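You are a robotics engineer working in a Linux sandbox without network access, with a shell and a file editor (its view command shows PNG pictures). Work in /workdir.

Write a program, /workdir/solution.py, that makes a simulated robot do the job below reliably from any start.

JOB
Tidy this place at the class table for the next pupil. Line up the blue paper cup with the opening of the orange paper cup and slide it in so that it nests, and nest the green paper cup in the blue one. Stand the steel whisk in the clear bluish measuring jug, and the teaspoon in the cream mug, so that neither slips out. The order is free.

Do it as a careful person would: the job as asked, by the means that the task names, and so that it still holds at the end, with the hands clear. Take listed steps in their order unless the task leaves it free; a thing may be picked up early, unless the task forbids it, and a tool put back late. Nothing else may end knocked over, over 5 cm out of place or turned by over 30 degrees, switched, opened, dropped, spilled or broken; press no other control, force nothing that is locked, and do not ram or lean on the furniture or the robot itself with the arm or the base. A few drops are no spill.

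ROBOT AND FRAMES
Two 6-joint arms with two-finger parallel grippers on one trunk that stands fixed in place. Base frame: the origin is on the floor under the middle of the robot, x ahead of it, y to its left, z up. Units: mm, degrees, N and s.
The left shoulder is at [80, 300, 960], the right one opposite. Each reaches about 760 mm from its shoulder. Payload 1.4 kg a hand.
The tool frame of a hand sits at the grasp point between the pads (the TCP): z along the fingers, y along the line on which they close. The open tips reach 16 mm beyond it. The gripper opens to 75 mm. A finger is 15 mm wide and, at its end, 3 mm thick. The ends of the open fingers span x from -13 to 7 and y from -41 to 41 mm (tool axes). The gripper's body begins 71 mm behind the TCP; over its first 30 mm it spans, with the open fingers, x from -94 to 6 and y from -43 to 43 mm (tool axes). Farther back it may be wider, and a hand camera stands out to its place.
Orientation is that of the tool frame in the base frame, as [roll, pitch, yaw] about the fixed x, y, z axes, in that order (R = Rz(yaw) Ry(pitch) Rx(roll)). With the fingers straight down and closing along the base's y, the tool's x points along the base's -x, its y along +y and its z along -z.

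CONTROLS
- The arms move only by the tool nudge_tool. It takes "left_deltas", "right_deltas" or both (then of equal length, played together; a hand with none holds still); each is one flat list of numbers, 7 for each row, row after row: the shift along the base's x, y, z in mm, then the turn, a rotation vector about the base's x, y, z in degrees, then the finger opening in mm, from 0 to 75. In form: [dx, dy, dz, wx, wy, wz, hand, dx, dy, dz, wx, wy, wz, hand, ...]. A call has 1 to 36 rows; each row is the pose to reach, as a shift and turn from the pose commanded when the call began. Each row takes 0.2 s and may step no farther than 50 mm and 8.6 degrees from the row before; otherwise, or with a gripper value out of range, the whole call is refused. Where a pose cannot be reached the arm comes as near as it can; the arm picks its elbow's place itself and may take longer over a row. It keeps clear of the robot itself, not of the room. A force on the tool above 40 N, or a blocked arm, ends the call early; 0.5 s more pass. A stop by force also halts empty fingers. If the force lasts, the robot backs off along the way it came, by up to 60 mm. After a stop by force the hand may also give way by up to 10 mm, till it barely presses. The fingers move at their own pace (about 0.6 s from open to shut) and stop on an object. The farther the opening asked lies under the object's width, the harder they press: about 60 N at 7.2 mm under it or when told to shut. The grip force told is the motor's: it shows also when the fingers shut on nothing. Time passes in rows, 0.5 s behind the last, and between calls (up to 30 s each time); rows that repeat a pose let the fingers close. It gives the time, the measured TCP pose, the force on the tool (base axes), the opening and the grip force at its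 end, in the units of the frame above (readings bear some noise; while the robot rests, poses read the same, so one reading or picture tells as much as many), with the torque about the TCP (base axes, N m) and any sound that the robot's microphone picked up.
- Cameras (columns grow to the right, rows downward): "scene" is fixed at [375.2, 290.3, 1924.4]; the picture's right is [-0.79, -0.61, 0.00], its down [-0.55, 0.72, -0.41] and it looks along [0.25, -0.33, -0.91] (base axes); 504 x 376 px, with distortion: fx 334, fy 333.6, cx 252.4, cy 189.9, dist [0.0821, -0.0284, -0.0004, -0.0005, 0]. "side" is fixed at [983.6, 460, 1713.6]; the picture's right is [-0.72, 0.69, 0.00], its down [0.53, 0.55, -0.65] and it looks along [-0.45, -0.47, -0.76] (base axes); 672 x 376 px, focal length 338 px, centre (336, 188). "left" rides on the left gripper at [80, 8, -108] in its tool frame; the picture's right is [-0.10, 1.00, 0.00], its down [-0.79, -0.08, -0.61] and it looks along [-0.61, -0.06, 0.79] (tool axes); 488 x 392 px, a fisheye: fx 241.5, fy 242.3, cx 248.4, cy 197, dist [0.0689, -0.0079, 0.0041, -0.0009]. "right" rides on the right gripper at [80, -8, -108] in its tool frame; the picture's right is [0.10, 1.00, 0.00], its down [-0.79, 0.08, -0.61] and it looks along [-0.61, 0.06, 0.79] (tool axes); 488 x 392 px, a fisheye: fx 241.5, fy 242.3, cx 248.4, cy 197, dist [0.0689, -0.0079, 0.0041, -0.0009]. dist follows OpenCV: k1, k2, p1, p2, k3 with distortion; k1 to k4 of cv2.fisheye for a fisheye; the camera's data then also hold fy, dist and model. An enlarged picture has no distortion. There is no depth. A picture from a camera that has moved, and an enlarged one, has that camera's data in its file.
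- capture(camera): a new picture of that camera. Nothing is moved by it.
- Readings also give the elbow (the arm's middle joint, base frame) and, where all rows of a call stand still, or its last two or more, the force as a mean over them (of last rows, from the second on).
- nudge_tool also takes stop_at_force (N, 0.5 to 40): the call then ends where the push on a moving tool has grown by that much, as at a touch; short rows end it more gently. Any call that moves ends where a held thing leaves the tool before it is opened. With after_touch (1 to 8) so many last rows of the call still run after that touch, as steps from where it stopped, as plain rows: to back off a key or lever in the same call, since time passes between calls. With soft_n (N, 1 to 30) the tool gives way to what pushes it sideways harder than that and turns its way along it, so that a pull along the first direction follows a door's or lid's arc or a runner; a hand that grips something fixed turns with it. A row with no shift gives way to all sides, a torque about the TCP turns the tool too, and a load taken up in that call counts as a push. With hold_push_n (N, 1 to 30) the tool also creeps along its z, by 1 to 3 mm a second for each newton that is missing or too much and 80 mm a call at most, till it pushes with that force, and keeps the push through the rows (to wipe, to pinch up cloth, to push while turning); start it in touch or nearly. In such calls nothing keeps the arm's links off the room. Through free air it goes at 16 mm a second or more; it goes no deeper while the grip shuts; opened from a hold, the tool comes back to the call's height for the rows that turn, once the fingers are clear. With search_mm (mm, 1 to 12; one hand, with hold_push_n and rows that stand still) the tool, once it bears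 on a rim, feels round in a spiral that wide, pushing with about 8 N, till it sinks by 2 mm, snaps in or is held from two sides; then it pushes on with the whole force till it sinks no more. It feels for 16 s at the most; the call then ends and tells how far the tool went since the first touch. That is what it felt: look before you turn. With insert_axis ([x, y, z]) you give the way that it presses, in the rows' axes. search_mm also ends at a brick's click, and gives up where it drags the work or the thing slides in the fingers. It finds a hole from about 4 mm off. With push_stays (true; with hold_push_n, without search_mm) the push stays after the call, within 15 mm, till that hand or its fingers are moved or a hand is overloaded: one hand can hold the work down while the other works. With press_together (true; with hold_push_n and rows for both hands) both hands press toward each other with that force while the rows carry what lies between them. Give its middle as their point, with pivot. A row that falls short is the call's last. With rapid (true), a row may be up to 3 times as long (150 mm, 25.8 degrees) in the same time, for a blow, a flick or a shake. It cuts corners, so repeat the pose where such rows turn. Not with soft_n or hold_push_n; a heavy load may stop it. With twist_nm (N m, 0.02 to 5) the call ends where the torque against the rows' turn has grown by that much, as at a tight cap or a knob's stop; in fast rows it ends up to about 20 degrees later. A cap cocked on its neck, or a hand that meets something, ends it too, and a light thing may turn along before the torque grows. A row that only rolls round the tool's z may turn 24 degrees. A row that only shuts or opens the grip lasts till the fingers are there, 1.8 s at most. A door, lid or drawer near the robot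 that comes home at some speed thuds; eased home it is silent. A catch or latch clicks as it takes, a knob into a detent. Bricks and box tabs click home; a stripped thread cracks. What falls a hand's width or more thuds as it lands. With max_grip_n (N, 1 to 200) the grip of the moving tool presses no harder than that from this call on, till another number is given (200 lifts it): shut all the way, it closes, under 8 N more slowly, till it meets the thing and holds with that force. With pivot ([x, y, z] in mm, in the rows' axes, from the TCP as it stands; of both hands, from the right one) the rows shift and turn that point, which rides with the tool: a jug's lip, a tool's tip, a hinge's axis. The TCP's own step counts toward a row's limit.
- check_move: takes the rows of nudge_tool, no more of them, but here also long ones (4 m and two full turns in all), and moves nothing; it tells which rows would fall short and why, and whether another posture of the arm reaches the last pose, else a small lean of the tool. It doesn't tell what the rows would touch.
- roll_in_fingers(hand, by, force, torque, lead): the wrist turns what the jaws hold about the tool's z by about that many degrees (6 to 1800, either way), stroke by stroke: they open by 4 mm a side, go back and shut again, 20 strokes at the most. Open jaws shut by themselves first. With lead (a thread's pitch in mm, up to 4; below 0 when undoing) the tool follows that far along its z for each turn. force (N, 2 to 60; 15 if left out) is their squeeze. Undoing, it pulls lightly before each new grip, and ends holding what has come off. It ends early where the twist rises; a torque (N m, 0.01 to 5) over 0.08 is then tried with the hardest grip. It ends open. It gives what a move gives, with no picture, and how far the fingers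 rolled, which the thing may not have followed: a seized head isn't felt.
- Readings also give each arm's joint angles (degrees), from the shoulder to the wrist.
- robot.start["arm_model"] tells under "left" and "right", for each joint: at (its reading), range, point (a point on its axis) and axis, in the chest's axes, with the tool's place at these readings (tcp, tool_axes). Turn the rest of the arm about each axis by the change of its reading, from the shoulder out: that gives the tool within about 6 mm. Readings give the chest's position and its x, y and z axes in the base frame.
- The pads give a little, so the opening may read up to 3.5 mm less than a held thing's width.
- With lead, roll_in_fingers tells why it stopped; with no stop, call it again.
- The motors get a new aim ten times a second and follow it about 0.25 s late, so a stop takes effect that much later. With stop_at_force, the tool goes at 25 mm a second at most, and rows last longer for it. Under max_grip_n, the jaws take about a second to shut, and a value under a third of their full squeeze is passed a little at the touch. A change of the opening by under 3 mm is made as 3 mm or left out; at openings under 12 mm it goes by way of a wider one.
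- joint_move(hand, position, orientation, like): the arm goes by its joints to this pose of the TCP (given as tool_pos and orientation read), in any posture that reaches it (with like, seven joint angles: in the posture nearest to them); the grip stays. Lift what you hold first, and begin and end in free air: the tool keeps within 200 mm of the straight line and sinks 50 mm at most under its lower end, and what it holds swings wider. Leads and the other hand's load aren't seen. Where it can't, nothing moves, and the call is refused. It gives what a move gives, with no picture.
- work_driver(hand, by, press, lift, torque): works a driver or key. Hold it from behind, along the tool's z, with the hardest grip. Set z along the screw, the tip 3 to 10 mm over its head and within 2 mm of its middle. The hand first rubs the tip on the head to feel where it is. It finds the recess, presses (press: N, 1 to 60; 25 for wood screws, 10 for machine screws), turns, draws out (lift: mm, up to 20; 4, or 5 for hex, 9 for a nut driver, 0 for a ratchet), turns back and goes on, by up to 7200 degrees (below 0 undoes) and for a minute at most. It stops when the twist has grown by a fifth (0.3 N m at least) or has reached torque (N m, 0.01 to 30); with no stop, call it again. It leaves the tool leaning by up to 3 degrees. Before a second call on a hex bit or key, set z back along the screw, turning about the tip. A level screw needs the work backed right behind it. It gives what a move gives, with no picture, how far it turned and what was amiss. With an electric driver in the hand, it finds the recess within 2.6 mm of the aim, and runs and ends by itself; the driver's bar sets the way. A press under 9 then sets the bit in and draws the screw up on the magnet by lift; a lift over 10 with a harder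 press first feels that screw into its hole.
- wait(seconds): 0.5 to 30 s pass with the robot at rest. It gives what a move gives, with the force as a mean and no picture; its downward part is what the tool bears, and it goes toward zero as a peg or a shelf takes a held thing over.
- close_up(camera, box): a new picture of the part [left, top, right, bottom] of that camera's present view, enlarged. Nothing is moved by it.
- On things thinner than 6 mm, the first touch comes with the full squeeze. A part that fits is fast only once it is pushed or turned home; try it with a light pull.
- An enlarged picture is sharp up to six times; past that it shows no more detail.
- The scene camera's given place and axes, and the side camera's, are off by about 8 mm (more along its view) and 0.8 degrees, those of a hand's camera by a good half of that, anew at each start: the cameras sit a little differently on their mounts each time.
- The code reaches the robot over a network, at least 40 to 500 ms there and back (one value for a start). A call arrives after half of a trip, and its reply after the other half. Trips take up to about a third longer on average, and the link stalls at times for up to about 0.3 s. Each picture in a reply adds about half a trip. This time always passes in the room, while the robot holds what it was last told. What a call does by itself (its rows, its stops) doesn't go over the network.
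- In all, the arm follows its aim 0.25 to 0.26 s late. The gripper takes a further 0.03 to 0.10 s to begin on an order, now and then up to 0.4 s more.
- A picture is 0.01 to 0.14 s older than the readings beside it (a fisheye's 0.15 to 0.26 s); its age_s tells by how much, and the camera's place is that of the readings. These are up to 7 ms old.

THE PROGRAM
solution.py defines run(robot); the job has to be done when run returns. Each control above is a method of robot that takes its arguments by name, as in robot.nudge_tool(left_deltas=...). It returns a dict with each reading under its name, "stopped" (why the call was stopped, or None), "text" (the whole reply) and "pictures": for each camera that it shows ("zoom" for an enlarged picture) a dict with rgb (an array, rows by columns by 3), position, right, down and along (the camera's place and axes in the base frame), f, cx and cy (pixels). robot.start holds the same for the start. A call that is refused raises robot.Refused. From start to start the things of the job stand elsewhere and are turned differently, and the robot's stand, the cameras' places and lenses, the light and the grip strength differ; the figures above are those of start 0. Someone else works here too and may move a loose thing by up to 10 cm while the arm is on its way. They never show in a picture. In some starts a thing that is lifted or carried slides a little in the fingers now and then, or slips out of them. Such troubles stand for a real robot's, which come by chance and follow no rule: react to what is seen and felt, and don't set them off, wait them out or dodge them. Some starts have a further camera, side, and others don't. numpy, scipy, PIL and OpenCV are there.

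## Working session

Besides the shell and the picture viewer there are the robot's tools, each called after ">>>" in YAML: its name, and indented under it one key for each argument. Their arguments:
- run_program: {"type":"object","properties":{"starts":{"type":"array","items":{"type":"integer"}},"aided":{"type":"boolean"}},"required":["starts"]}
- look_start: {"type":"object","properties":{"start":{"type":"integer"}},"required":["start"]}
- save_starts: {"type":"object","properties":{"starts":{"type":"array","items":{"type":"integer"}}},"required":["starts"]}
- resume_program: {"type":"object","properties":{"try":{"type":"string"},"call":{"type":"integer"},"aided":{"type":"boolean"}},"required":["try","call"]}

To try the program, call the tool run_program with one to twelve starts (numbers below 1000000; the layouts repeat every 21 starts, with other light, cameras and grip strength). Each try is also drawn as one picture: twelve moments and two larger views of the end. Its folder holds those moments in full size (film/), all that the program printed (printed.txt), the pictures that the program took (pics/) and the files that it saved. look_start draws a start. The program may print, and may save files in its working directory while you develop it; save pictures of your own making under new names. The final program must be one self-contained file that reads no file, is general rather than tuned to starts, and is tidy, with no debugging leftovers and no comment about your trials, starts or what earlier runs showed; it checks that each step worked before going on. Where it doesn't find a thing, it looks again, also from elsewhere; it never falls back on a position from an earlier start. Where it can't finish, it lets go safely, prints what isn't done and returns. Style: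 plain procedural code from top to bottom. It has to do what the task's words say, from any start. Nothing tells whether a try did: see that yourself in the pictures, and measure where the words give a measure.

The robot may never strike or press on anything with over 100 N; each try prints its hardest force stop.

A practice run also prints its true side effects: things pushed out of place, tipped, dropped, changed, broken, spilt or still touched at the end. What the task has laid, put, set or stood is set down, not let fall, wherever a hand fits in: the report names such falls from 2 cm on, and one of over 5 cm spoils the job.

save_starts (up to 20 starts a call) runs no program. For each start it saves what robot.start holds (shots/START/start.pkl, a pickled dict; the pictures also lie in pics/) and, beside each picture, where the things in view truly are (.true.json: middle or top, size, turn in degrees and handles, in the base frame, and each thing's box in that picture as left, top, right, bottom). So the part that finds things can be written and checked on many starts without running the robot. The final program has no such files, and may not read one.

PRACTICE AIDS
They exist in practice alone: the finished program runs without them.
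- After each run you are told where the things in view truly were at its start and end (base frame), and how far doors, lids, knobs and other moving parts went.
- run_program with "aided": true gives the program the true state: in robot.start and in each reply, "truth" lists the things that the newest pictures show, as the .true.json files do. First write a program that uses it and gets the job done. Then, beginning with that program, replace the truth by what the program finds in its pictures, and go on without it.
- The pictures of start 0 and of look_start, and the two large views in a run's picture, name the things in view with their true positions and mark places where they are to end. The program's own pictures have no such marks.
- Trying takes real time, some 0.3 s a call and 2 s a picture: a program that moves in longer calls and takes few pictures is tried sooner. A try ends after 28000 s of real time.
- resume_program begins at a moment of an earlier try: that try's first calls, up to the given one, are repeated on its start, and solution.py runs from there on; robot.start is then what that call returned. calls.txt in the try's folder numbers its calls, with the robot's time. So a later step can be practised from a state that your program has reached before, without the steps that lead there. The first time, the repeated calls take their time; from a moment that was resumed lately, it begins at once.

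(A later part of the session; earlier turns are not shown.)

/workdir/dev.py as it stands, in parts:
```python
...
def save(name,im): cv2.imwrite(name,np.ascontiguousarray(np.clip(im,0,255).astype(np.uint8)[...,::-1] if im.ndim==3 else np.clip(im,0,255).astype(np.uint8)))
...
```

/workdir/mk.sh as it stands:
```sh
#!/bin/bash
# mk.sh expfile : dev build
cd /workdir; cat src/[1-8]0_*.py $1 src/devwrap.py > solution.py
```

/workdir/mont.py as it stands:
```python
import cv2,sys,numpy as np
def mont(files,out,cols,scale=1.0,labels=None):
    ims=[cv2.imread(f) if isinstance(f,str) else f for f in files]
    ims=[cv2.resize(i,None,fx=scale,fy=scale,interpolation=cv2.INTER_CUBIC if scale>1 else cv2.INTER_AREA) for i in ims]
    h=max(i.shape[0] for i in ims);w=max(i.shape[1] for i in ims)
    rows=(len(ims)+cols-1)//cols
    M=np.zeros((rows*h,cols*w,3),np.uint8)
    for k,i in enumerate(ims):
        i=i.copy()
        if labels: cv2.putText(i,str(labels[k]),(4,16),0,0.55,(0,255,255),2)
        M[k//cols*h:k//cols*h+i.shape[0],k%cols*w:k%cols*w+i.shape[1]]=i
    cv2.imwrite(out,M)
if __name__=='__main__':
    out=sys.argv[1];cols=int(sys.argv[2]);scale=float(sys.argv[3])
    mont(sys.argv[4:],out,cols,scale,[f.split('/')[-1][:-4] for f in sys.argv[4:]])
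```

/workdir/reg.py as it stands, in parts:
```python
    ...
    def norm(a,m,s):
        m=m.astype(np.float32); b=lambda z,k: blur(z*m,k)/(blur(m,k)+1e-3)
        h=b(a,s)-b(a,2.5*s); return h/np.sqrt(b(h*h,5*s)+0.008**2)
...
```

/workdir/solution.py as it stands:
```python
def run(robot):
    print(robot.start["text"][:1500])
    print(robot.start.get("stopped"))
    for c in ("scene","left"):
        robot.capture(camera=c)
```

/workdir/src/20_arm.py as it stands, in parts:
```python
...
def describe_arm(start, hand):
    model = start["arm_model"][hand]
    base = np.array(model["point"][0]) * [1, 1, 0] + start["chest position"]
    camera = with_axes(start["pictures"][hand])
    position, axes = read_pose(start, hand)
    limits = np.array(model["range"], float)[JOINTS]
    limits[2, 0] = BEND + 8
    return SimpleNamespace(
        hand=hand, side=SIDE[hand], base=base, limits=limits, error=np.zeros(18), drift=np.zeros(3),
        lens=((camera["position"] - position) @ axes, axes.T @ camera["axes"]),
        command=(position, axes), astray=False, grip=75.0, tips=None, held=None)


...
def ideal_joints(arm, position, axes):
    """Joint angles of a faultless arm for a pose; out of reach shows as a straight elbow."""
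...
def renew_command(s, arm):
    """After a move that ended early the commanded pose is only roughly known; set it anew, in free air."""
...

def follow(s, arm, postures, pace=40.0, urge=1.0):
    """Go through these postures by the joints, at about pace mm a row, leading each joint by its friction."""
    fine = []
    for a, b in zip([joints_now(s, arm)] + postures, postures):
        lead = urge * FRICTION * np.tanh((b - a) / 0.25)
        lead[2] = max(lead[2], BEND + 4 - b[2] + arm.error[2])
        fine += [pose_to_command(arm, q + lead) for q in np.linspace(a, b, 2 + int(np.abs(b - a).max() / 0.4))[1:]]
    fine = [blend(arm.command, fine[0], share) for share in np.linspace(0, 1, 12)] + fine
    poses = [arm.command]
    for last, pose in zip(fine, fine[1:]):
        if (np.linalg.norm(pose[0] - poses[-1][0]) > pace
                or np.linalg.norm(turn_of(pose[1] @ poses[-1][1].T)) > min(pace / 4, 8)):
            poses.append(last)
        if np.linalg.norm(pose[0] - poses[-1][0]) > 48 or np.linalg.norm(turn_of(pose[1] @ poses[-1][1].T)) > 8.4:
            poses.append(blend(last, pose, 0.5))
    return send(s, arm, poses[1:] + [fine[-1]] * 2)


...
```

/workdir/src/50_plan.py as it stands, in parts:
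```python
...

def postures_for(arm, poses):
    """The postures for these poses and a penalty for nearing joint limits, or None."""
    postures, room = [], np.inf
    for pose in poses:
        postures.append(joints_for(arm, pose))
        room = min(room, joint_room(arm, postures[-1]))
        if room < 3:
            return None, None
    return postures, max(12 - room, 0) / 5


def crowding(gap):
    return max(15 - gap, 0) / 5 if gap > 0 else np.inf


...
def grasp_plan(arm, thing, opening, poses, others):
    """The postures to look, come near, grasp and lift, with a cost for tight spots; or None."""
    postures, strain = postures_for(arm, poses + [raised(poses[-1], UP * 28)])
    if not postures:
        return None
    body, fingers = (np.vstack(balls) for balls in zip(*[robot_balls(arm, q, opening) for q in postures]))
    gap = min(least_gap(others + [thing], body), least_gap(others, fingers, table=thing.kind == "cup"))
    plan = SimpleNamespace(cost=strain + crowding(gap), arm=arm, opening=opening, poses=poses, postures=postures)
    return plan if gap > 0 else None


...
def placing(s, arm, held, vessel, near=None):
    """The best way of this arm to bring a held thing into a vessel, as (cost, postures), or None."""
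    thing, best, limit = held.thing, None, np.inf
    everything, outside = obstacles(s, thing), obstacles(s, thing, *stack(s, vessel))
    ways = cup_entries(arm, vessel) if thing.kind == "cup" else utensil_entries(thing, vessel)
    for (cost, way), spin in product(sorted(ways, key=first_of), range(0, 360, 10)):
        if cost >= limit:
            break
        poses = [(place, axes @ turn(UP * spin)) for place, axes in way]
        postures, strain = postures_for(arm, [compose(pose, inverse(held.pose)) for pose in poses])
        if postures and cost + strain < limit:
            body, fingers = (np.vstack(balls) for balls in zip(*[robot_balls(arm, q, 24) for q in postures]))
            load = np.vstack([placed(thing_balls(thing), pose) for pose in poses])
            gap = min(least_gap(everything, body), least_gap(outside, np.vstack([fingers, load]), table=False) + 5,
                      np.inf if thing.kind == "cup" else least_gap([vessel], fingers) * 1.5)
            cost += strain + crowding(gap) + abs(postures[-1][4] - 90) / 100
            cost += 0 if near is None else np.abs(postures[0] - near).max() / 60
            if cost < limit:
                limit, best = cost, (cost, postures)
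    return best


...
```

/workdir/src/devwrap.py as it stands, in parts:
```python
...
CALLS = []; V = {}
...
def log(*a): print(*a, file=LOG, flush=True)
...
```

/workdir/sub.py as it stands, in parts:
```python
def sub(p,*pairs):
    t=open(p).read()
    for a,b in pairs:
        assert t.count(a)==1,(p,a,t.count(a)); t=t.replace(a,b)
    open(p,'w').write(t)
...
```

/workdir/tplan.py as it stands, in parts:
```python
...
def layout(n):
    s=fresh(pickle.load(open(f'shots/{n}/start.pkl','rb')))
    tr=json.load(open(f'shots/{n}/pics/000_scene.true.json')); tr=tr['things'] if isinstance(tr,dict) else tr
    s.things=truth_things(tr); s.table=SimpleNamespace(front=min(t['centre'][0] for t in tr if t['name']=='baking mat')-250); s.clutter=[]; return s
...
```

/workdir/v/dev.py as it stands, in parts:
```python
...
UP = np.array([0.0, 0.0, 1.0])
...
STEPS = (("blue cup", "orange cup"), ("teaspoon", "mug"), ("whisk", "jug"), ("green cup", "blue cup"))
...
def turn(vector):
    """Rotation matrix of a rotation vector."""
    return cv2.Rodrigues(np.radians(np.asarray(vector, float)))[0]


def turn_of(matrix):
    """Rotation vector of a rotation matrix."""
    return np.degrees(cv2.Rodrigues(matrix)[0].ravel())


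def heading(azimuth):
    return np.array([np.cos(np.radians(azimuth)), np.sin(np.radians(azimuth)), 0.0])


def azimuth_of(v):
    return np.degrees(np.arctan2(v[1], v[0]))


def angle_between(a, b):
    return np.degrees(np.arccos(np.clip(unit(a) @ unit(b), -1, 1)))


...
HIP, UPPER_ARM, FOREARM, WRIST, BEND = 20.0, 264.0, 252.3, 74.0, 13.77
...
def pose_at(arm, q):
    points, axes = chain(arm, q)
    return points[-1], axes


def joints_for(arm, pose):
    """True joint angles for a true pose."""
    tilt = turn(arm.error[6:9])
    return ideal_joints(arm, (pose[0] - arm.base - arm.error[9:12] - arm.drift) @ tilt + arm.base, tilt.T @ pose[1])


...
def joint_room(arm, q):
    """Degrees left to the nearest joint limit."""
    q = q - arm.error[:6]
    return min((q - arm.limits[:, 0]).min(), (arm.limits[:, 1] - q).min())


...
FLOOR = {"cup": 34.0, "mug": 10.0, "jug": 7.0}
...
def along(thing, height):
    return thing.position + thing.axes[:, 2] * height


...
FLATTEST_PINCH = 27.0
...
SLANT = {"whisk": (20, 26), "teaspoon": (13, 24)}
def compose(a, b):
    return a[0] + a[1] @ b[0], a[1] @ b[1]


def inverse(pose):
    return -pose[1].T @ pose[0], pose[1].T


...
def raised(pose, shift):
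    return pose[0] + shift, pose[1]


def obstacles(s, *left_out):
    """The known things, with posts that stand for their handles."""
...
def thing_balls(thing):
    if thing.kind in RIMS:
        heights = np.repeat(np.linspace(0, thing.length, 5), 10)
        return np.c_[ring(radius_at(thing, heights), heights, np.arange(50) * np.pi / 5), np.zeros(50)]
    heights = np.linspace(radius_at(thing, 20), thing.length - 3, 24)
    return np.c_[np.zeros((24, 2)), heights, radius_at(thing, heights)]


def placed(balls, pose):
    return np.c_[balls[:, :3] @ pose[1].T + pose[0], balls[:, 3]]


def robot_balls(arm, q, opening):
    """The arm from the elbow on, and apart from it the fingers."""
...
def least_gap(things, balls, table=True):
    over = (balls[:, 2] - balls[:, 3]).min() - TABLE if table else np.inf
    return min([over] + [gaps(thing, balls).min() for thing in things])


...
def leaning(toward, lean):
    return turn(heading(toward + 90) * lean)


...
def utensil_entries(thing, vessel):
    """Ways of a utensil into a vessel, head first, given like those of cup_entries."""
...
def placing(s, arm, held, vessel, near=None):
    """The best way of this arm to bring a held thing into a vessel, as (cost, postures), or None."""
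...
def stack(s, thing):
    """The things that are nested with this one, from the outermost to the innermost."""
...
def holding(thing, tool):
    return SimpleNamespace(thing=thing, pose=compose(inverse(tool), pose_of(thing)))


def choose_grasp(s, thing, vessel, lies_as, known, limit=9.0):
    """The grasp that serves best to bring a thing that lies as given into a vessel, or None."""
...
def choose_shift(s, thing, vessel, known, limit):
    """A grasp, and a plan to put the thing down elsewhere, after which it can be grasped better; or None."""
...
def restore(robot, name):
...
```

```bash
cd /workdir; ./mk.sh src/90_run.py; cat tplan.py; cat dev.py; cat > elbow.py <<'E'
import pickle,glob,os,numpy as np
rows=[]
for d in sorted(glob.glob('runs/0*')):
    if int(d[5:8])<12 or not os.path.exists(d+'/calls.pkl'): continue
    try: C=pickle.load(open(d+'/calls.pkl','rb'))
    except Exception: continue
    for i,(n,kw,r) in enumerate(C):
        if n!='nudge_tool': continue
        h='left' if 'left_deltas' in kw else 'right'
        q=r[h+'_joint angles']
        rows.append((q[3]-13.77,np.linalg.norm(r[h+'_ft_force']),bool(r['stopped']),int(d[5:8]),i,q[5]))
    del C
R=np.array(rows)
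np.save('v/elbow.npy',R)
for a,b in zip([0,10,15,20,25,30,40,50,70],[10,15,20,25,30,40,50,70,180]):
    m=(R[:,0]>=a)&(R[:,0]<b)
    if m.any(): print(a,b,m.sum(),np.round(np.percentile(R[m,1],[50,90,100]),1),int(R[m,2].sum()))
E
python elbow.py
```

```text
exec(open('dev.py').read())
def truth_things(truth):
    things={}; cups=list(CUPS)
    for t in truth:
        n=t['name']
        if n=='paper cup': things[cups.pop(0)]=make_thing('cup',[*t['centre'][:2],TABLE],np.eye(3))
        if n in('mug','measuring jug'):
            k=n.split()[-1]; c=np.array(t['centre'])-(19 if k=='mug' else 15)*heading(t['yaw']); things[k]=make_thing(k,[c[0],c[1],TABLE],np.eye(3)); things[k].handle=t['yaw']
        if n in PARTS: things[n]=lying(n,*t['centre'][:2],t['yaw']+180)
    return things
def layout(n):
    s=fresh(pickle.load(open(f'shots/{n}/start.pkl','rb')))
    tr=json.load(open(f'shots/{n}/pics/000_scene.true.json')); tr=tr['things'] if isinstance(tr,dict) else tr
    s.things=truth_things(tr); s.table=SimpleNamespace(front=min(t['centre'][0] for t in tr if t['name']=='baking mat')-250); s.clutter=[]; return s
if __name__=='__main__':
  order=[STEPS[int(c)] for c in sys.argv[3]]; back=float(sys.argv[4])
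  for n in range(int(sys.argv[1]),int(sys.argv[2])):
    s=layout(n); out=[]; t0=time.time()
    for arm in s.arms.values(): arm.error[9]=-back
    for a,b in order:
        th,v=s.things[a],s.things[b]; known={}; r=choose_grasp(s,th,v,th,known); pre=''
        if not r or r.cost>3 and th.kind!="cup":
            sh=choose_shift(s,th,v,known,r.cost-0.5 if r else 15)
            if sh:
                pre=f"[{r.cost if r else 99:.0f}{sh[0].arm.hand[0]}]"
                th.position,th.axes=compose(sh[1].poses[-1],holding(th,sh[0].poses[-1]).pose); r=choose_grasp(s,th,v,th,known)
        if r:
            arm=r.arm; p=r.poses[-1]; pitch=angle_between(p[1][:,2],UP)-90
            held=holding(th,(p[0],p[1]@turn([0,max(FLATTEST_PINCH-pitch,0)*(th.kind=='cup'),0])))
            w=placing(s,arm,held,v); p2=pose_at(arm,w[1][-1]); th.position,th.axes=compose(p2,held.pose); L=angle_between(th.axes[:,2],UP)
            if th.kind=='cup': th.position,th.axes=v.position+UP*34,np.eye(3)
            else:
                toward,(aside,lean)=azimuth_of(th.axes[:,2]),SLANT[th.kind]; th.position,th.axes=along(v,FLOOR[v.kind])-heading(toward)*aside,leaning(toward,lean+7)
            th.inside=v
            out.append(f"{a[:2]} {pre}{arm.hand[0]}{r.cost:.1f} "+(f"p{pitch:.0f}" if th.kind=='cup' else '')+f"L{L:.0f}")
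        else: out.append(a[:2]+' NONE')
    print(n,'|'.join(out),round(time.time()-t0),flush=True)
import glob,pickle,time,sys,json
for f in sorted(glob.glob('/workdir/src/[1-9]0_*.py')): exec(compile(open(f).read(),f,'exec'))
log=show=lambda *a: None
np.set_printoptions(suppress=True,linewidth=200,precision=2)
sys.path.insert(0,'/workdir')
from mont import mont
def save(name,im): cv2.imwrite(name,np.ascontiguousarray(np.clip(im,0,255).astype(np.uint8)[...,::-1] if im.ndim==3 else np.clip(im,0,255).astype(np.uint8)))
def fresh(start):
    return SimpleNamespace(reading=start,scene=with_axes(start['pictures']['scene']),first={h:with_axes(start['pictures'][h]) for h in HANDS},arms={h:describe_arm(start,h) for h in HANDS},scene_error=np.zeros(6),views=[],things={})
0 10 11 [4.  8.3 8.4] 0
10 15 19 [4.7 8.9 9.2] 0
15 20 67 [ 6.6 11.7 17.4] 0
20 25 110 [ 6.4 11.9 18. ] 0
25 30 125 [ 6.4 10.4 15.6] 0
30 40 299 [ 4.9  9.4 15.5] 0
40 50 361 [ 4.3  8.8 16. ] 1
50 70 1311 [ 3.4  6.9 12.9] 8
70 180 909 [ 2.6  5.2 12.8] 3
```

>>> save_starts:
  starts: [20]

```text
shots/20: start.pkl, pics/000_scene.true.json, pics/000_right.true.json, pics/000_left.true.json, pics/000_side.true.json
```

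```bash
cd /workdir; ls shots; cat stateat.py; cat src/exp11.py | head -60; cat src/90_run.py
```

```text
0
1
10
11
12
13
14
15
16
17
18
19
2
20
3
4
5
6
7
8
9
"""stateat.py RUN CALL...: replay and keep the state as it is when the call after CALL is made"""
import sys,pickle,types,os,inspect
run=sys.argv[1]; want=[int(a) for a in sys.argv[2:]]
C=pickle.load(open(f'/workdir/runs/{run}/calls.pkl','rb')); i=[0]
def make(name):
    def f(**kw):
        if i[0] in want:
            s=next(fr.frame.f_locals['s'] for fr in inspect.stack() if 's' in fr.frame.f_locals and hasattr(fr.frame.f_locals['s'],'arms'))
            r=s.robot; s.robot=None; pickle.dump(s,open(f'/workdir/runs/{run}/at{i[0]}.pkl','wb')); s.robot=r
            if i[0]==max(want): os._exit(0)
        i[0]+=1; assert C[i[0]][0]==name,(i[0],name); return C[i[0]][2]
    return f
robot=types.SimpleNamespace(start=C[0][2],Refused=RuntimeError,**{n:make(n) for n in ('nudge_tool','capture','close_up','wait','check_move','joint_move')})
ns={}; file=f'/workdir/runs/{run}/solution.py'; exec(compile(open(file).read(),file,'exec'),ns)
os.makedirs(f'/workdir/v/replay{run}',exist_ok=True); os.chdir(f'/workdir/v/replay{run}'); ns['_run'](ns['_wrap'](robot))


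# ---------------------------------------------------------------- the job

TRIES = 12


def prepare(s):
    """Calibrate the cameras and the arms against each other."""
    for arm in s.arms.values():
        raise_hand(s, arm)
    s.tiles = photograph_table(s)
    map_table(s)
    for arm in s.arms.values():
        if not calibrate(s, arm):
            calibrate(s, arm)
    map_table(s)
    keep(s, 'state2.pkl') #DBG


def open_steps(s):
    return [(name, target) for name, target in STEPS if s.things[name].inside is not s.things[target]]


def work(s):
    """Survey the table and try the next step, until all are seen to be done or their tries are used up."""
    tries, put_off = dict.fromkeys(STEPS, TRIES), dict.fromkeys(STEPS, 0)
    while True:
        survey(s)
        steps = open_steps(s)
        ready = [step for step in steps if tries[step] > 0 and step[1] not in dict(steps)]
        if not ready:
            return
        step = min(ready, key=put_off.get)
        thing, vessel = (s.things[name] for name in step)
        tries[step] -= 1
        if not vessel.seen:
            look_elsewhere(s, stack(s, vessel)[0])
        if not thing.seen and not thing.inside:
            look_elsewhere(s, thing)
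        if not thing.inside and not (thing.seen and vessel.seen and attempt(s, thing, vessel)):
            tries[step] -= 3
            put_off[step] += 1
        log('ROUND', step, tries[step], 'c', len(CALLS) - 1) #DBG


def watch(s, n, dt=2):
    for _ in range(n):
        s.reading = s.robot.wait(seconds=dt)
        c = sorted([t for t in s.reading['truth'] if t['name'] == 'paper cup'], key=lambda t: t['centre'][2])
        log(s.reading['time_s'], [(*[int(v) for v in t['centre']], int(t['yaw']), t['tilt']) for t in c])


def run(robot):
    s = restore(robot, '/workdir/runs/024_start16/at267.pkl')
    arm = s.arms['left']
    zoom(s, project(s.scene, s.things['orange cup'].position), 200, 150)
    let_go(s, arm, UP * 35)
    watch(s, 60)


# ---------------------------------------------------------------- the job

TRIES = 12


def prepare(s):
    """Calibrate the cameras and the arms against each other; tells whether it worked."""
    for arm in s.arms.values():
        raise_hand(s, arm)
    s.tiles = photograph_table(s)
    map_table(s)
    calibrated = all(calibrate(s, arm) or calibrate(s, arm) for arm in s.arms.values())
    map_table(s)
    keep(s, 'state2.pkl') #DBG
    return calibrated


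def open_steps(s):
    return [(name, target) for name, target in STEPS if s.things[name].inside is not s.things[target]]


def work(s):
    """Survey the table and try the next step, until all are seen to be done or their tries are used up."""
    tries, put_off = dict.fromkeys(STEPS, TRIES), dict.fromkeys(STEPS, 0)
    while True:
        survey(s)
        steps = open_steps(s)
        ready = [step for step in steps if tries[step] > 0 and step[1] not in dict(steps)]
        if not ready:
            return
        step = min(ready, key=put_off.get)
        thing, vessel = (s.things[name] for name in step)
        tries[step] -= 1
        if not vessel.seen:
            look_elsewhere(s, stack(s, vessel)[0])
        if not thing.seen and not thing.inside:
            look_elsewhere(s, thing)
        if not thing.inside and not (thing.seen and vessel.seen and attempt(s, thing, vessel)):
            tries[step] -= 3
            put_off[step] += 1
        log('ROUND', step, tries[step], 'c', len(CALLS) - 1) #DBG


def run(robot):
    s = begin(robot)
    if prepare(s):
        work(s)
    else:
        print("The hand cameras could not be matched to the table, so nothing was touched.")
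    undone = [step for step in STEPS if step in open_steps(s) or not s.things[step[0]].seen]
    for name, target in undone:
        print(f"Not done: the {name} is not seen in the {target}.")
    if not undone:
        print("Done: the cups are nested, the teaspoon stands in the mug and the whisk in the jug.")
```

```bash
cd /workdir; cat > src/exp12.py <<'E'


def run(robot):
    s = restore(robot, '/workdir/runs/031_start104/state2.pkl')
    arm = s.arms['left']
    log(arm.error, arm.limits)
    for bend in (11, 8, 14, 18, 22):
        for start in ([-10, 40, 70, -30, 100, 5], [-10, 55, 35, -15, 105, 5], [-10, 20, 100, -40, 100, 5]):
            a = np.array(start, float) + arm.error[:6]
            b = np.array([-10, 75 - bend / 2, BEND + bend, -6 - bend / 2, 106.7, 5.6]) + arm.error[:6]
            st0 = follow(s, arm, [a], 28)
            if arm.astray: renew_command(s, arm)
            st = follow(s, arm, [b], 28)
            log(bend, start, st0, '|', st, s.reading['left_joint angles'], s.reading['left_ft_force'], 'reach' in s.reading['text'], len(CALLS[-1][1]['left_deltas']) // 7)
E
./mk.sh src/exp12.py
```

```text
(no output)
```

>>> resume_program:
  try: "031_start104"
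  call: 50
  aided: true

```text
start 104: the program ran to its end; ended at 159 s after 32 calls; force stops 0; side effects: none; picture: runs/034_start104/film.png
truly, at the start (base frame, mm): paper cup middle [376.0, 226.0, 900.0], turned -106.0 degrees; paper cup middle [597.0, 99.0, 902.0], turned 103.0 degrees; paper cup middle [554.0, 251.0, 902.0], turned -153.0 degrees; whisk middle [464.0, -207.0, 877.0], turned 64.0 degrees; measuring jug middle [683.0, -157.0, 924.0], turned 88.0 degrees; teaspoon middle [458.0, 44.0, 858.0], turned 171.0 degrees; mug middle [741.0, 15.0, 899.0], turned 54.0 degrees; baking mat middle [655.0, -155.0, 851.0], its own corners [[405.0, 185.0, 851.0], [405.0, -495.0, 851.0], [905.0, -495.0, 851.0], [905.0, 185.0, 851.0]], 100% lying open; baking mat middle [650.0, 553.0, 851.0], its own corners [[400.0, 898.0, 851.0], [400.0, 208.0, 851.0], [900.0, 208.0, 851.0], [900.0, 898.0, 851.0]], 100% lying open; lidded tub middle [660.0, 540.0, 884.0], turned -164.0 degrees; lidded tub lid middle [660.0, 540.0, 916.0], turned -164.0 degrees
truly, at the end (base frame, mm): paper cup middle [376.0, 226.0, 900.0], turned -106.0 degrees; paper cup middle [597.0, 99.0, 902.0], turned 103.0 degrees; paper cup middle [554.0, 251.0, 902.0], turned -153.0 degrees; whisk middle [464.0, -207.0, 877.0], turned 64.0 degrees; measuring jug middle [683.0, -157.0, 924.0], turned 88.0 degrees; teaspoon middle [458.0, 44.0, 858.0], turned 171.0 degrees; mug middle [741.0, 15.0, 899.0], turned 54.0 degrees; lidded tub lid middle [660.0, 540.0, 916.0], turned -164.0 degrees; lidded tub middle [660.0, 540.0, 884.0], turned -164.0 degrees; baking spit middle [963.0, 424.0, 882.0], turned 97.0 degrees; baking mat middle [650.0, 553.0, 851.0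], its own corners [[400.0, 898.0, 851.0], [400.0, 208.0, 851.0], [900.0, 208.0, 851.0], [900.0, 898.0, 851.0]], 100% lying open; pastry brush middle [1025.0, 759.0, 899.0], turned 90.0 degrees; steel pan middle [1025.0, 785.0, 883.0], turned -90.0 degrees
```

```bash
cd /workdir; cat runs/034_start104/log.txt | cut -c1-200; ls runs | tail -4
```

```text
[ 0.3 -0.  -0.9  4.4  1.   0.4  0.5 -0.9 -0.1 12.7  0.3 -4.3 -0.2 -0.2 -0.6 -5.5  3.8  3.8] [[-148.   173. ]
 [ -88.   118. ]
 [  21.8  175. ]
 [ -88.    88. ]
 [   2.   178. ]
 [-118.   118. ]]
11 [-10, 40, 70, -30, 100, 5] None | None [-10.0, 65.2, 0.0, 28.6, -15.1, 106.7, 5.6] [-16.3, -3.9, -1.6] False 5
11 [-10, 55, 35, -15, 105, 5] None | None [-10.0, 66.6, 0.0, 26.2, -14.1, 106.8, 5.9] [-12.6, -2.3, -0.2] False 6
11 [-10, 20, 100, -40, 100, 5] None | None [-10.0, 67.5, 0.0, 24.2, -12.9, 106.5, 5.8] [-11.0, -2.0, 0.3] False 8
8 [-10, 40, 70, -30, 100, 5] None | None [-10.0, 67.0, 0.0, 24.7, -13.1, 106.4, 5.6] [-14.0, -1.7, -1.1] False 5
8 [-10, 55, 35, -15, 105, 5] None | None [-10.1, 69.0, 0.0, 24.6, -11.9, 106.6, 5.8] [-34.9, -5.0, -6.9] False 6
8 [-10, 20, 100, -40, 100, 5] None | None [-9.8, 66.8, 0.0, 27.3, -14.4, 106.3, 5.7] [-15.8, -2.2, -0.5] False 9
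14 [-10, 40, 70, -30, 100, 5] None | None [-9.9, 65.3, 0.0, 30.5, -15.3, 106.4, 5.7] [-16.8, -2.1, -2.2] False 6
14 [-10, 55, 35, -15, 105, 5] None | None [-10.0, 66.0, 0.0, 30.2, -15.1, 105.9, 5.5] [-15.9, -2.8, -2.7] False 6
14 [-10, 20, 100, -40, 100, 5] None | None [-9.9, 64.3, 0.0, 32.1, -16.4, 106.5, 5.6] [-17.9, -2.9, -2.4] False 8
18 [-10, 40, 70, -30, 100, 5] None | None [-10.0, 63.7, 0.0, 33.0, -16.4, 106.1, 5.6] [-18.8, -3.3, -2.6] False 5
18 [-10, 55, 35, -15, 105, 5] None | None [-10.1, 63.9, 0.0, 34.9, -16.9, 106.1, 5.4] [-13.5, -2.8, -2.7] False 6
18 [-10, 20, 100, -40, 100, 5] None | None [-10.1, 62.9, 0.0, 34.8, -18.0, 106.3, 5.6] [-17.1, -3.0, -2.2] False 8
22 [-10, 40, 70, -30, 100, 5] None | None [-10.0, 61.3, 0.0, 38.7, -19.0, 106.0, 5.6] [-18.7, -2.9, -2.3] False 5
22 [-10, 55, 35, -15, 105, 5] None | None [-10.0, 62.4, 0.0, 37.3, -18.7, 106.4, 5.6] [2.2, 0.4, 0.7] False 6
22 [-10, 20, 100, -40, 100, 5] None | None [-10.0, 61.6, 0.0, 39.9, -20.1, 106.4, 5.5] [-17.6, -2.9, -1.6] False 8
030_start119
031_start104
032_start104
034_start104
```

```bash
cd /workdir; export OMP_NUM_THREADS=1; cp -r src src_bak6; grep -n "NO WAY" -B6 -A6 src/60_tasks.py; (time timeout 560 python stateat.py 031_start104 126 127) 2>&1 | tail -4
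```

```text
330-def put_in(s, arm, vessel):
331-    """Carry the load over the vessel, line the two up, lower it in and let go; tells whether it was let go."""
332-    thing, near = arm.held.thing, None
333-    lift_over(s, arm, along(vessel, vessel.length)[2])
334-    for _ in range(2):
335-        way = sits_well(s, arm) and placing(s, arm, arm.held, vessel, near)
336:        if not way: log('  NO WAY') #DBG
337-        if not (way and travel(s, arm, way[1][0]) and sits_well(s, arm)):
338-            return False
339-        if near is None and not sees_vessel(s, arm, vessel):
340-            return False
341-        near, postures, thing.bound_for = way[1][0], way[1], vessel
342-    log(f'   way {way[0]:.1f}') #DBG

real	0m51.294s
user	0m50.613s
sys	0m1.660s
```

```bash
cd /workdir; export OMP_NUM_THREADS=1; cat > t43.py <<'E'
exec(open('dev.py').read())
s=pickle.load(open('runs/031_start104/at127.pkl','rb')); arm=s.arms['left']; held=arm.held; thing=held.thing; vessel=s.things['mug']
print(held.pose, vessel.position, vessel.handle)
everything, outside = obstacles(s, thing), obstacles(s, thing, *stack(s, vessel))
R=[]
for (cost, way), spin in product(sorted(utensil_entries(thing, vessel), key=first_of), range(0, 360, 10)):
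    poses = [(place, axes @ turn(UP * spin)) for place, axes in way]
    qs=[joints_for(arm,compose(pose, inverse(held.pose))) for pose in poses]
    room=min(joint_room(arm,q) for q in qs)
    if room>0:
        body, fingers = (np.vstack(balls) for balls in zip(*[robot_balls(arm, q, 24) for q in qs]))
        load = np.vstack([placed(thing_balls(thing), pose) for pose in poses])
        R.append((cost,room,least_gap(everything, body), least_gap(outside, np.vstack([fingers, load]), table=False) + 5,least_gap([vessel], fingers) * 1.5,*qs[0],*qs[-1]))
R=np.array(R); g=R[:,2:5].min(1); k=np.argsort(-np.minimum(g,R[:,1]))[:8]; np.set_printoptions(precision=1); print(len(R)); print(R[k])
E
python t43.py
```

```text
(array([ 84.21,   0.65, -16.64]), array([[ 0.32, -0.01, -0.95],
       [ 0.  ,  1.  , -0.01],
       [ 0.95,  0.  ,  0.32]])) [728.25  -1.45 851.  ] 56.0
664
[[  0.8   0.   -2.7  35.6  -1.5  30.6  71.2  20.9   1.4 132.7  16.7  31.9  68.6  46.5 -21.6 134.1  16.8]
 [  0.8   3.9  -3.1  20.   -1.   30.4  69.4  24.8  -1.7 108.5 -11.5  30.2  65.   54.2 -26.7 108.3 -11.5]
 [  0.8  10.5  -7.   33.3   2.1  27.4  65.2  31.3  -2.3  96.1  -8.1  27.1  62.4  57.3 -25.5  95.9  -8.1]
 [  0.8  26.8  -7.2  46.   -5.6  28.2  59.1  47.6 -16.6 121.2  17.7  29.6  63.5  59.9 -33.3 122.6  17.7]
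 [  0.9  15.4 -10.3  30.2   6.3  30.8  65.1  36.2 -13.  120.9   0.1  31.3  66.3  54.4 -32.5 121.5   0.1]
 [  0.9  15.4 -10.3  30.3   7.8  30.8  65.1  36.2 -13.  120.9   0.1  30.9  68.9  49.3 -30.  121.1   0.1]
 [  0.9  27.3 -10.6  41.8   4.5  27.9  59.   48.1 -19.1 108.6   3.3  28.5  62.5  62.3 -36.8 109.1   3.3]
 [  0.9  27.3 -10.6  41.6   4.7  27.9  59.   48.1 -19.1 108.6   3.3  28.   64.7  58.  -34.6 108.7   3.3]]
```

```bash
cd /workdir; export OMP_NUM_THREADS=1; cat sub.py; cat > tmc.py <<'E'
import os
exec(open('tplan.py').read().split("if __name__")[0].replace("open('dev.py').read()","open('dev.py').read().replace('/workdir/src/','/workdir/'+os.environ.get('SRC','src')+'/')"))
cal=[pickle.load(open(f,'rb')) for f in sorted(glob.glob('runs/024*/state2.pkl'))+['runs/031_start104/state2.pkl']]
errs=[{h:a.error for h,a in c.arms.items()} for c in cal]; del cal
rng=np.random.default_rng(1)
for n in [int(a) for a in sys.argv[1:]]:
    s=layout(n); out=[]; t0=time.time()
    for h,arm in s.arms.items(): arm.error=errs[n%len(errs)][h].copy()
    for a,b in STEPS:
        th,v=s.things[a],s.things[b]; known={}; r=choose_grasp(s,th,v,th,known); pre=''
        if not r or r.cost>3 and th.kind!="cup":
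            sh=choose_shift(s,th,v,known,r.cost-0.5 if r else 15)
            if sh:
                pre=f"[{r.cost if r else 99:.0f}{sh[0].arm.hand[0]}]"
                th.position,th.axes=compose(sh[1].poses[-1],holding(th,sh[0].poses[-1]).pose); r=choose_grasp(s,th,v,th,known)
        if r:
            arm=r.arm; p=r.poses[-1]; pitch=angle_between(p[1][:,2],UP)-90
            held=holding(th,(p[0],p[1]@turn([0,max(FLATTEST_PINCH-pitch,0)*(th.kind=='cup'),0])))
            bad=0
            for k in range(6):
                sg=(1,-1)[k%2]
                rot=turn(np.array([rng.normal()*1.5,sg*(1+abs(rng.normal())*2.5)*(1.5 if th.kind=='cup' else 1),rng.normal()*1.5]))
                h2=SimpleNamespace(thing=th,pose=compose((np.array([0,0,12])+rng.normal(size=3)*1.5,rot),raised(held.pose,-np.array([0,0,12]))))
                arm.drift=rng.normal(size=3)*2
                bad+=placing(s,arm,h2,v) is None
            arm.drift=np.zeros(3)
            w=placing(s,arm,held,v); p2=pose_at(arm,w[1][-1]); th.position,th.axes=compose(p2,held.pose); L=angle_between(th.axes[:,2],UP)
            bend=min(q[2]-arm.error[2]-BEND for q in w[1])
            if th.kind=='cup': th.position,th.axes=v.position+UP*34,np.eye(3)
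            else:
                toward,(aside,lean)=azimuth_of(th.axes[:,2]),SLANT[th.kind]; th.position,th.axes=along(v,FLOOR[v.kind])-heading(toward)*aside,leaning(toward,lean+7)
            th.inside=v
            out.append(f"{a[:2]} {pre}{arm.hand[0]}{r.cost:.1f}/{w[0]:.1f} "+(f"p{pitch:.0f}" if th.kind=='cup' else '')+f"L{L:.0f} e{bend:.0f}"+(f" BAD{bad}" if bad else ''))
        else: out.append(a[:2]+' NONE')
    print(n,'|'.join(out),round(time.time()-t0),flush=True)
E
(SRC=src_bak6 python tmc.py $(seq 0 2 20) > v/mc_old0.txt 2>&1 &) ; SRC=src_bak6 timeout 570 python tmc.py $(seq 1 2 19) > v/mc_old1.txt 2>&1; cat v/mc_old?.txt
```

```text
def sub(p,*pairs):
    t=open(p).read()
    for a,b in pairs:
        assert t.count(a)==1,(p,a,t.count(a)); t=t.replace(a,b)
    open(p,'w').write(t)
def between(p,a,b,new):
    t=open(p).read(); i=t.index(a); j=t.index(b,i); open(p,'w').write(t[:i]+new+t[j:])
Traceback (most recent call last):
  File "/workdir/tmc.py", line 7, in <module>
    s=layout(n); out=[]; t0=time.time()
  File "<string>", line 14, in layout
  File "<string>", line 3, in truth_things
NameError: name 'CUPS' is not defined
Traceback (most recent call last):
  File "/workdir/tmc.py", line 7, in <module>
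    s=layout(n); out=[]; t0=time.time()
  File "<string>", line 14, in layout
  File "<string>", line 3, in truth_things
NameError: name 'CUPS' is not defined
```

```bash
cd /workdir; export OMP_NUM_THREADS=1; sed -i 's/list(CUPS)/list(NAMES[:3])/' tplan.py; (SRC=src_bak6 python tmc.py $(seq 0 2 20) > v/mc_old0.txt 2>&1 &) ; (SRC=src_bak6 python tmc.py $(seq 1 2 19) > v/mc_old1.txt 2>&1 &); sleep 480; cat v/mc_old?.txt
```

```text
0 bl l0.7/0.0 p30L0 e36|te [99l]r1.8/0.5 L8 e22|wh [99r]r0.2/0.0 L26 e87|gr l0.8/0.1 p30L0 e21 27
2 bl l1.7/1.1 p30L0 e21|te l3.2/1.6 L8 e24|wh r1.0/0.0 L26 e77|gr l3.0/2.3 p30L4 e22 22
4 bl r0.7/0.0 p30L0 e27|te [7r]r1.6/1.3 L24 e43|wh r1.2/0.2 L26 e52|gr l3.0/2.4 p30L4 e25 14
6 bl l0.7/0.0 p30L0 e27|te [99r]r2.0/0.9 L16 e20|wh r1.9/0.3 L26 e39|gr l1.2/0.1 p25L0 e20 30
8 bl l1.1/1.1 p38L0 e20|te [99l]l3.4/1.7 L8 e24|wh r0.7/0.1 L26 e35|gr l1.7/1.0 p30L0 e28 21
10 bl l0.0/0.0 p38L0 e52|te [6r]r1.5/1.4 L24 e61|wh r1.3/0.3 L26 e80|gr l0.0/0.0 p38L0 e40 23
12 bl l0.0/0.0 p38L0 e39|te [99r]l3.1/2.6 L8 e24|wh [99r]r0.0/0.0 L26 e72|gr l0.0/0.0 p38L0 e20 33
14 bl l0.0/0.0 p38L0 e21|te [6r]r1.5/1.3 L24 e59|wh r1.2/0.2 L26 e66|gr l0.7/0.0 p30L0 e31 18
16 bl l0.0/0.0 p38L0 e45|te [99l]r0.9/0.5 L8 e29|wh r0.0/0.0 L26 e60|gr l0.0/0.0 p38L0 e31 27
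18 bl l0.0/0.0 p38L0 e55|te [4r]l1.3/0.6 L0 e22|wh r0.2/0.2 L26 e68|gr l1.1/0.0 p25L0 e64 25
20 bl l0.0/0.0 p38L0 e43|te [99l]l2.8/2.8 L8 e28|wh r1.2/0.0 L26 e72|gr l0.0/0.0 p38L0 e28 30
1 bl l1.2/0.1 p25L0 e20|te [99r]r2.1/0.9 L16 e35|wh r1.6/0.3 L26 e48|gr l1.7/1.0 p30L0 e22 22
3 bl l0.7/0.0 p30L0 e37|te [3l]l0.7/0.9 L16 e63|wh r0.0/0.0 L26 e43|gr l1.9/0.0 p16L0 e25 21
5 bl l0.0/0.0 p38L0 e44|te [3r]r1.2/1.1 L8 e28|wh r0.0/0.0 L26 e82|gr l0.0/0.0 p38L0 e30 25
7 bl l1.1/0.0 p25L0 e24|te [99r]r2.1/0.9 L16 e23|wh r2.0/0.3 L26 e49|gr l1.7/1.0 p30L0 e28 27
9 bl l0.0/0.0 p38L0 e39|te l2.4/2.0 L24 e24|wh r0.0/0.0 L26 e84|gr l0.7/0.0 p30L0 e45 14
11 bl l0.7/0.0 p30L0 e40|te [99l]r2.0/0.6 L0 e30|wh r2.8/1.2 L17 e54|gr l0.7/0.0 p30L0 e24 31
13 bl r1.7/1.0 p30L0 e30|te [99r]r2.2/1.3 L24 e27|wh r1.2/0.2 L26 e43|gr l2.2/1.1 p25L0 e22 23
15 bl l2.2/1.1 p25L0 e21|te l2.5/1.8 L24 e19|wh r1.1/0.4 L26 e39|gr l3.4/2.3 p25L4 e22 14
17 bl l0.7/0.0 p30L0 e35|te [6r]r1.5/1.3 L24 e54|wh r1.2/0.2 L26 e62|gr l1.0/1.0 p38L0 e20 17
19 bl r0.0/0.0 p38L0 e24|te [99r]r3.1/3.3 L16 e17 BAD2|wh r0.4/0.0 L26 e58|gr l1.0/0.0 p30L0 e75 27
```

```bash
cd /workdir; cat > src/exp12.py <<'E'


def run(robot):
    s = restore(robot, '/workdir/runs/031_start104/state2.pkl')
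    arm = s.arms['left']
    rng = np.random.default_rng(0)
    for bend, pace in ((15, 40), (15, 28), (12, 28), (9, 28), (9, 10), (6, 28), (6, 10)):
        out = []
        for k in range(7):
            a = np.array([-10 + rng.normal() * 5, 50, 45, -15, 100, 5]) + arm.error[:6] + np.array([0, -1, 2, -1, 0, 0]) * rng.uniform(-5, 15) + [0, rng.uniform(-10, 0), 0, 0, 0, 0]
            b = np.array([-10, 75 - bend / 2, BEND + bend, -6 - bend / 2, 106.7, 5.6]) + arm.error[:6]
            for q in (a, b):
                st = follow(s, arm, [q], pace)
                out.append('%s%.0f/%.0f' % ('STOP' if st else '', np.linalg.norm(s.reading['left_ft_force']), s.reading['left_joint angles'][3] - BEND) if q is b or st else '')
                if arm.astray: renew_command(s, arm)
        log(bend, pace, *out)
E
./mk.sh src/exp12.py
```

```text
(no output)
```

>>> resume_program:
  try: "031_start104"
  call: 50
  aided: true

```text
start 104: the program ran to its end; ended at 440 s after 126 calls; force stops 2, the hardest at 40 N; side effects: none; picture: runs/035_start104/film.png
truly, at the start (base frame, mm): paper cup middle [376.0, 226.0, 900.0], turned -106.0 degrees; paper cup middle [597.0, 99.0, 902.0], turned 103.0 degrees; paper cup middle [554.0, 251.0, 902.0], turned -153.0 degrees; whisk middle [464.0, -207.0, 877.0], turned 64.0 degrees; measuring jug middle [683.0, -157.0, 924.0], turned 88.0 degrees; teaspoon middle [458.0, 44.0, 858.0], turned 171.0 degrees; mug middle [741.0, 15.0, 899.0], turned 54.0 degrees; baking mat middle [655.0, -155.0, 851.0], its own corners [[405.0, 185.0, 851.0], [405.0, -495.0, 851.0], [905.0, -495.0, 851.0], [905.0, 185.0, 851.0]], 100% lying open; baking mat middle [650.0, 553.0, 851.0], its own corners [[400.0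, 898.0, 851.0], [400.0, 208.0, 851.0], [900.0, 208.0, 851.0], [900.0, 898.0, 851.0]], 100% lying open; lidded tub middle [660.0, 540.0, 884.0], turned -164.0 degrees; lidded tub lid middle [660.0, 540.0, 916.0], turned -164.0 degrees
truly, at the end (base frame, mm): paper cup middle [376.0, 226.0, 900.0], turned -106.0 degrees; paper cup middle [597.0, 99.0, 902.0], turned 103.0 degrees; paper cup middle [554.0, 251.0, 902.0], turned -153.0 degrees; whisk middle [464.0, -207.0, 877.0], turned 64.0 degrees; measuring jug middle [683.0, -157.0, 924.0], turned 88.0 degrees; teaspoon middle [458.0, 44.0, 858.0], turned 171.0 degrees; mug middle [741.0, 15.0, 899.0], turned 54.0 degrees; lidded tub lid middle [660.0, 540.0, 916.0], turned -164.0 degrees; lidded tub middle [660.0, 540.0, 884.0], turned -164.0 degrees; baking spit middle [963.0, 424.0, 882.0], turned 97.0 degrees; baking mat middle [650.0, 553.0, 851.0], its own corners [[400.0, 898.0, 851.0], [400.0, 208.0, 851.0], [900.0, 208.0, 851.0], [900.0, 898.0, 851.0]], 100% lying open; pastry brush middle [1025.0, 759.0, 899.0], turned 90.0 degrees; steel pan middle [1025.0, 785.0, 883.0], turned -90.0 degrees
```

```bash
cd /workdir; cat runs/035_start104/log.txt | cut -c1-200
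```

```text
15 40  17/17  18/19  16/18  12/8  15/16  18/18  14/16
15 28  16/18  15/12  17/17  STOP9/16  14/17  13/15  15/12
12 28  15/13  10/6 STOP3/11 7/18  18/19  5/19  17/17  7/20
9 28  17/16  18/16  16/12  18/19  19/19  17/15  17/16
9 10  15/16  10/19  15/14  11/16  18/16  16/14  13/17
6 28  12/9  14/11  17/16  17/18  18/17  18/17  16/15
6 10  14/15  1/15  17/15  14/15  18/14  14/15  14/13
```

```bash
cd /workdir; export OMP_NUM_THREADS=1; grep -n "def attempt" -A28 src/60_tasks.py; python - <<'E'
from sub import *
sub('src/20_arm.py',
('limits[2, 0] = BEND + 8','limits[2, 0] = BEND + 12'),
('''def follow(s, arm, postures''','''def too_far(arm, a, b, pace):
    """Whether a step is too long for one row; a nearly straight elbow moves slowly, or its friction reads as a blow."""
    elbows = [min(ideal_joints(arm, *pose)[2], BEND + 40) for pose in (a, b)]
    return (np.linalg.norm(b[0] - a[0]) > pace or np.linalg.norm(turn_of(b[1] @ a[1].T)) > min(pace / 4, 8)
            or abs(elbows[1] - elbows[0]) > 4)


def follow(s, arm, postures'''),
('''        if (np.linalg.norm(pose[0] - poses[-1][0]) > pace
                or np.linalg.norm(turn_of(pose[1] @ poses[-1][1].T)) > min(pace / 4, 8)):
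''','''        if too_far(arm, poses[-1], pose, pace):
'''))
sub('src/50_plan.py',
('''def postures_for(arm, poses):''','''def tightness(room, ample):
    """A cost for having less than ample room; it grows steeply where small errors would use the room up."""
    return max(ample - room, 0) / 5 + max(5.5 - room, 0) if room > 0 else np.inf


def postures_for(arm, poses):'''),
('''    return postures, max(12 - room, 0) / 5


def crowding(gap):
    return max(15 - gap, 0) / 5 if gap > 0 else np.inf
''','''    return postures, tightness(room, 9)
'''),
('cost=strain + crowding(gap), arm=arm, opening=opening, poses=poses, postures=postures)','cost=strain + tightness(gap, 15), arm=arm, opening=opening, poses=poses, postures=postures)'),
('strain + crowding(gap) + abs','strain + tightness(gap, 15) + abs'))
E
./mk.sh src/exp12.py; (python tmc.py $(seq 0 2 20) > v/mc_new0.txt 2>&1 &) ; (python tmc.py $(seq 1 2 19) > v/mc_new1.txt 2>&1 &)
```

```text
368:def attempt(s, thing, vessel):
369-    """One try at a step: put the thing in its vessel, or lay it out better for that; tells if there was a way."""
370-    known, shift = {}, None
371-    plan = choose_grasp(s, thing, vessel, thing, known)
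372-    if not plan or plan.cost > 3 and thing.kind != "cup":
373-        shift = choose_shift(s, thing, vessel, known, plan.cost - 0.5 if plan else 15)
374-    log("PLAN", thing.kind, plan and f'{plan.cost:.1f} {plan.arm.hand}', shift and (f'{shift[0].cost:.1f} {shift[0].arm.hand}', shift[1].poses[-1][0])) #DBG
375-    plan = shift[0] if shift else plan
376-    if not plan:
377-        return False
378-    arm = plan.arm
379-    if pick(s, thing, plan):
380-        if shift:
381-            put_down(s, shift[1])
382-        elif not put_in(s, arm, vessel) and sits_well(s, arm):
383-            step_aside(s, arm)
384-            survey(s)
385-            if vessel.seen and still_holding(s, arm):
386-                put_in(s, arm, vessel)
387-    if still_holding(s, arm):
388-        put_back(s, plan)
389-    if still_holding(s, arm):
390-        let_go(s, arm, UP * 35)
391-    park(s, arm)
392-    return True
```

>>> resume_program:
  try: "031_start104"
  call: 50
  aided: true

```text
start 104: the program ran to its end; ended at 504 s after 130 calls; force stops 2, the hardest at 40 N; side effects: none; picture: runs/036_start104/film.png
truly, at the start (base frame, mm): paper cup middle [376.0, 226.0, 900.0], turned -106.0 degrees; paper cup middle [597.0, 99.0, 902.0], turned 103.0 degrees; paper cup middle [554.0, 251.0, 902.0], turned -153.0 degrees; whisk middle [464.0, -207.0, 877.0], turned 64.0 degrees; measuring jug middle [683.0, -157.0, 924.0], turned 88.0 degrees; teaspoon middle [458.0, 44.0, 858.0], turned 171.0 degrees; mug middle [741.0, 15.0, 899.0], turned 54.0 degrees; baking mat middle [655.0, -155.0, 851.0], its own corners [[405.0, 185.0, 851.0], [405.0, -495.0, 851.0], [905.0, -495.0, 851.0], [905.0, 185.0, 851.0]], 100% lying open;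 baking mat middle [650.0, 553.0, 851.0], its own corners [[400.0, 898.0, 851.0], [400.0, 208.0, 851.0], [900.0, 208.0, 851.0], [900.0, 898.0, 851.0]], 100% lying open; lidded tub middle [660.0, 540.0, 884.0], turned -164.0 degrees; lidded tub lid middle [660.0, 540.0, 916.0], turned -164.0 degrees
truly, at the end (base frame, mm): paper cup middle [376.0, 226.0, 900.0], turned -106.0 degrees; paper cup middle [597.0, 99.0, 902.0], turned 103.0 degrees; paper cup middle [554.0, 251.0, 902.0], turned -153.0 degrees; whisk middle [464.0, -207.0, 877.0], turned 64.0 degrees; measuring jug middle [683.0, -157.0, 924.0], turned 88.0 degrees; teaspoon middle [458.0, 44.0, 858.0], turned 171.0 degrees; mug middle [741.0, 15.0, 899.0], turned 54.0 degrees; lidded tub lid middle [660.0, 540.0, 916.0], turned -164.0 degrees; lidded tub middle [660.0, 540.0, 884.0], turned -164.0 degrees; baking spit middle [963.0, 424.0, 882.0], turned 97.0 degrees; baking mat middle [650.0, 553.0, 851.0], its own corners [[400.0, 898.0, 851.0], [400.0, 208.0, 851.0], [900.0, 208.0, 851.0], [900.0, 898.0, 851.0]], 100% lying open; pastry brush middle [1025.0, 759.0, 899.0], turned 90.0 degrees; steel pan middle [1025.0, 785.0, 883.0], turned -90.0 degrees
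```

```bash
cd /workdir; cat runs/036_start104/log.txt | cut -c1-200; cat v/mc_new?.txt
```

```text
15 40  13/16  15/18  16/15  15/15  16/15  17/17  12/16
15 28  15/20  8/13  18/15  9/15  15/18  16/15  13/11
12 28  15/14  15/6 STOP4/12 10/19  18/20  15/20  15/20  15/22
9 28  15/19  17/17  10/20  13/20  14/20  14/21  16/17
9 10  11/18  6/19  18/17  17/20  18/18  12/19  13/19
6 28  15/17  13/19  15/21  16/18  16/17  5/17  17/18
6 10  15/18  17/18  13/19  13/19  15/17  14/18  8/18
0 bl l0.7/0.0 p30L0 e36|te [99l]r1.7/0.6 L0 e37|wh [99r]r0.0/0.0 L26 e87|gr l0.9/0.2 p30L0 e21 27
2 bl l1.7/1.1 p30L0 e21|te l3.2/1.6 L8 e24|wh r1.0/0.0 L26 e77|gr l3.0/2.3 p30L4 e22 22
4 bl r0.7/0.0 p30L0 e27|te [99r]r1.1/0.7 L16 e48|wh r1.2/0.2 L26 e52|gr l3.0/2.4 p30L4 e25 15
6 bl l0.7/0.0 p30L0 e27|te [99r]r1.9/0.9 L16 e27|wh r1.6/0.3 L26 e39|gr l1.4/0.3 p25L0 e20 30
8 bl l1.1/0.0 p25L0 e24|te [99l]l2.5/2.0 L8 e25|wh r0.7/0.1 L26 e35|gr l1.7/1.0 p30L0 e28 21
10 bl l0.0/0.0 p38L0 e52|te [99r]r1.5/1.4 L24 e61|wh r1.3/0.4 L26 e39|gr l0.0/0.0 p38L0 e40 24
12 bl l0.0/0.0 p38L0 e39|te [99r]l3.0/2.6 L8 e24|wh [99r]r0.0/0.0 L26 e72|gr l0.1/0.1 p38L0 e23 33
14 bl l0.0/0.0 p38L0 e21|te [99r]r1.5/1.3 L24 e59|wh r1.2/0.6 L26 e75|gr l0.7/0.0 p30L0 e31 19
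16 bl l0.0/0.0 p38L0 e45|te [99r]l1.1/1.7 L16 e35|wh r0.0/0.0 L26 e60|gr l0.0/0.0 p38L0 e31 32
18 bl l0.0/0.0 p38L0 e55|te [4r]l1.5/1.2 L8 e30|wh r0.2/0.2 L26 e68|gr l1.1/0.0 p25L0 e64 30
20 bl l0.0/0.0 p38L0 e43|te [99l]r2.3/1.6 L8 e29|wh r0.8/0.0 L26 e23|gr l0.0/0.0 p38L0 e28 29
1 bl l1.4/0.3 p25L0 e20|te [99r]r1.9/1.3 L24 e23|wh r1.2/0.2 L26 e41|gr l1.7/1.0 p30L0 e22 25
3 bl l0.7/0.0 p30L0 e37|te l2.7/1.0 L24 e58|wh r0.0/0.0 L26 e43|gr l1.9/0.0 p16L0 e25 11
5 bl l0.0/0.0 p38L0 e44|te r2.7/2.0 L16 e28|wh r0.0/0.0 L26 e82|gr l0.0/0.0 p38L0 e30 14
7 bl l1.1/0.0 p25L0 e24|te [99r]r1.9/0.9 L16 e23|wh r1.6/0.3 L26 e49|gr l1.7/1.0 p30L0 e28 25
9 bl l0.0/0.0 p38L0 e39|te l2.4/2.0 L24 e24|wh r0.0/0.0 L26 e84|gr l0.7/0.0 p30L0 e45 13
11 bl l0.7/0.0 p30L0 e40|te [99l]r1.4/0.6 L0 e30|wh r2.8/1.1 L17 e54|gr l0.7/0.0 p30L0 e24 27
13 bl r1.7/1.0 p30L0 e30|te [99r]r1.6/1.3 L24 e27|wh r1.2/0.2 L26 e43|gr l2.2/1.1 p25L0 e22 19
15 bl l2.2/1.1 p25L0 e22|te l2.3/2.0 L24 e19|wh r0.9/0.2 L26 e46|gr l3.4/2.3 p25L4 e22 14
17 bl l0.7/0.0 p30L0 e35|te [99r]r0.9/0.8 L16 e58|wh r1.2/0.2 L26 e62|gr l1.1/1.1 p38L0 e22 18
19 bl r0.0/0.0 p38L0 e24|te [99r]r2.7/2.2 L0 e23|wh r0.3/0.0 L26 e58|gr l1.1/0.0 p25L0 e79 22
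```

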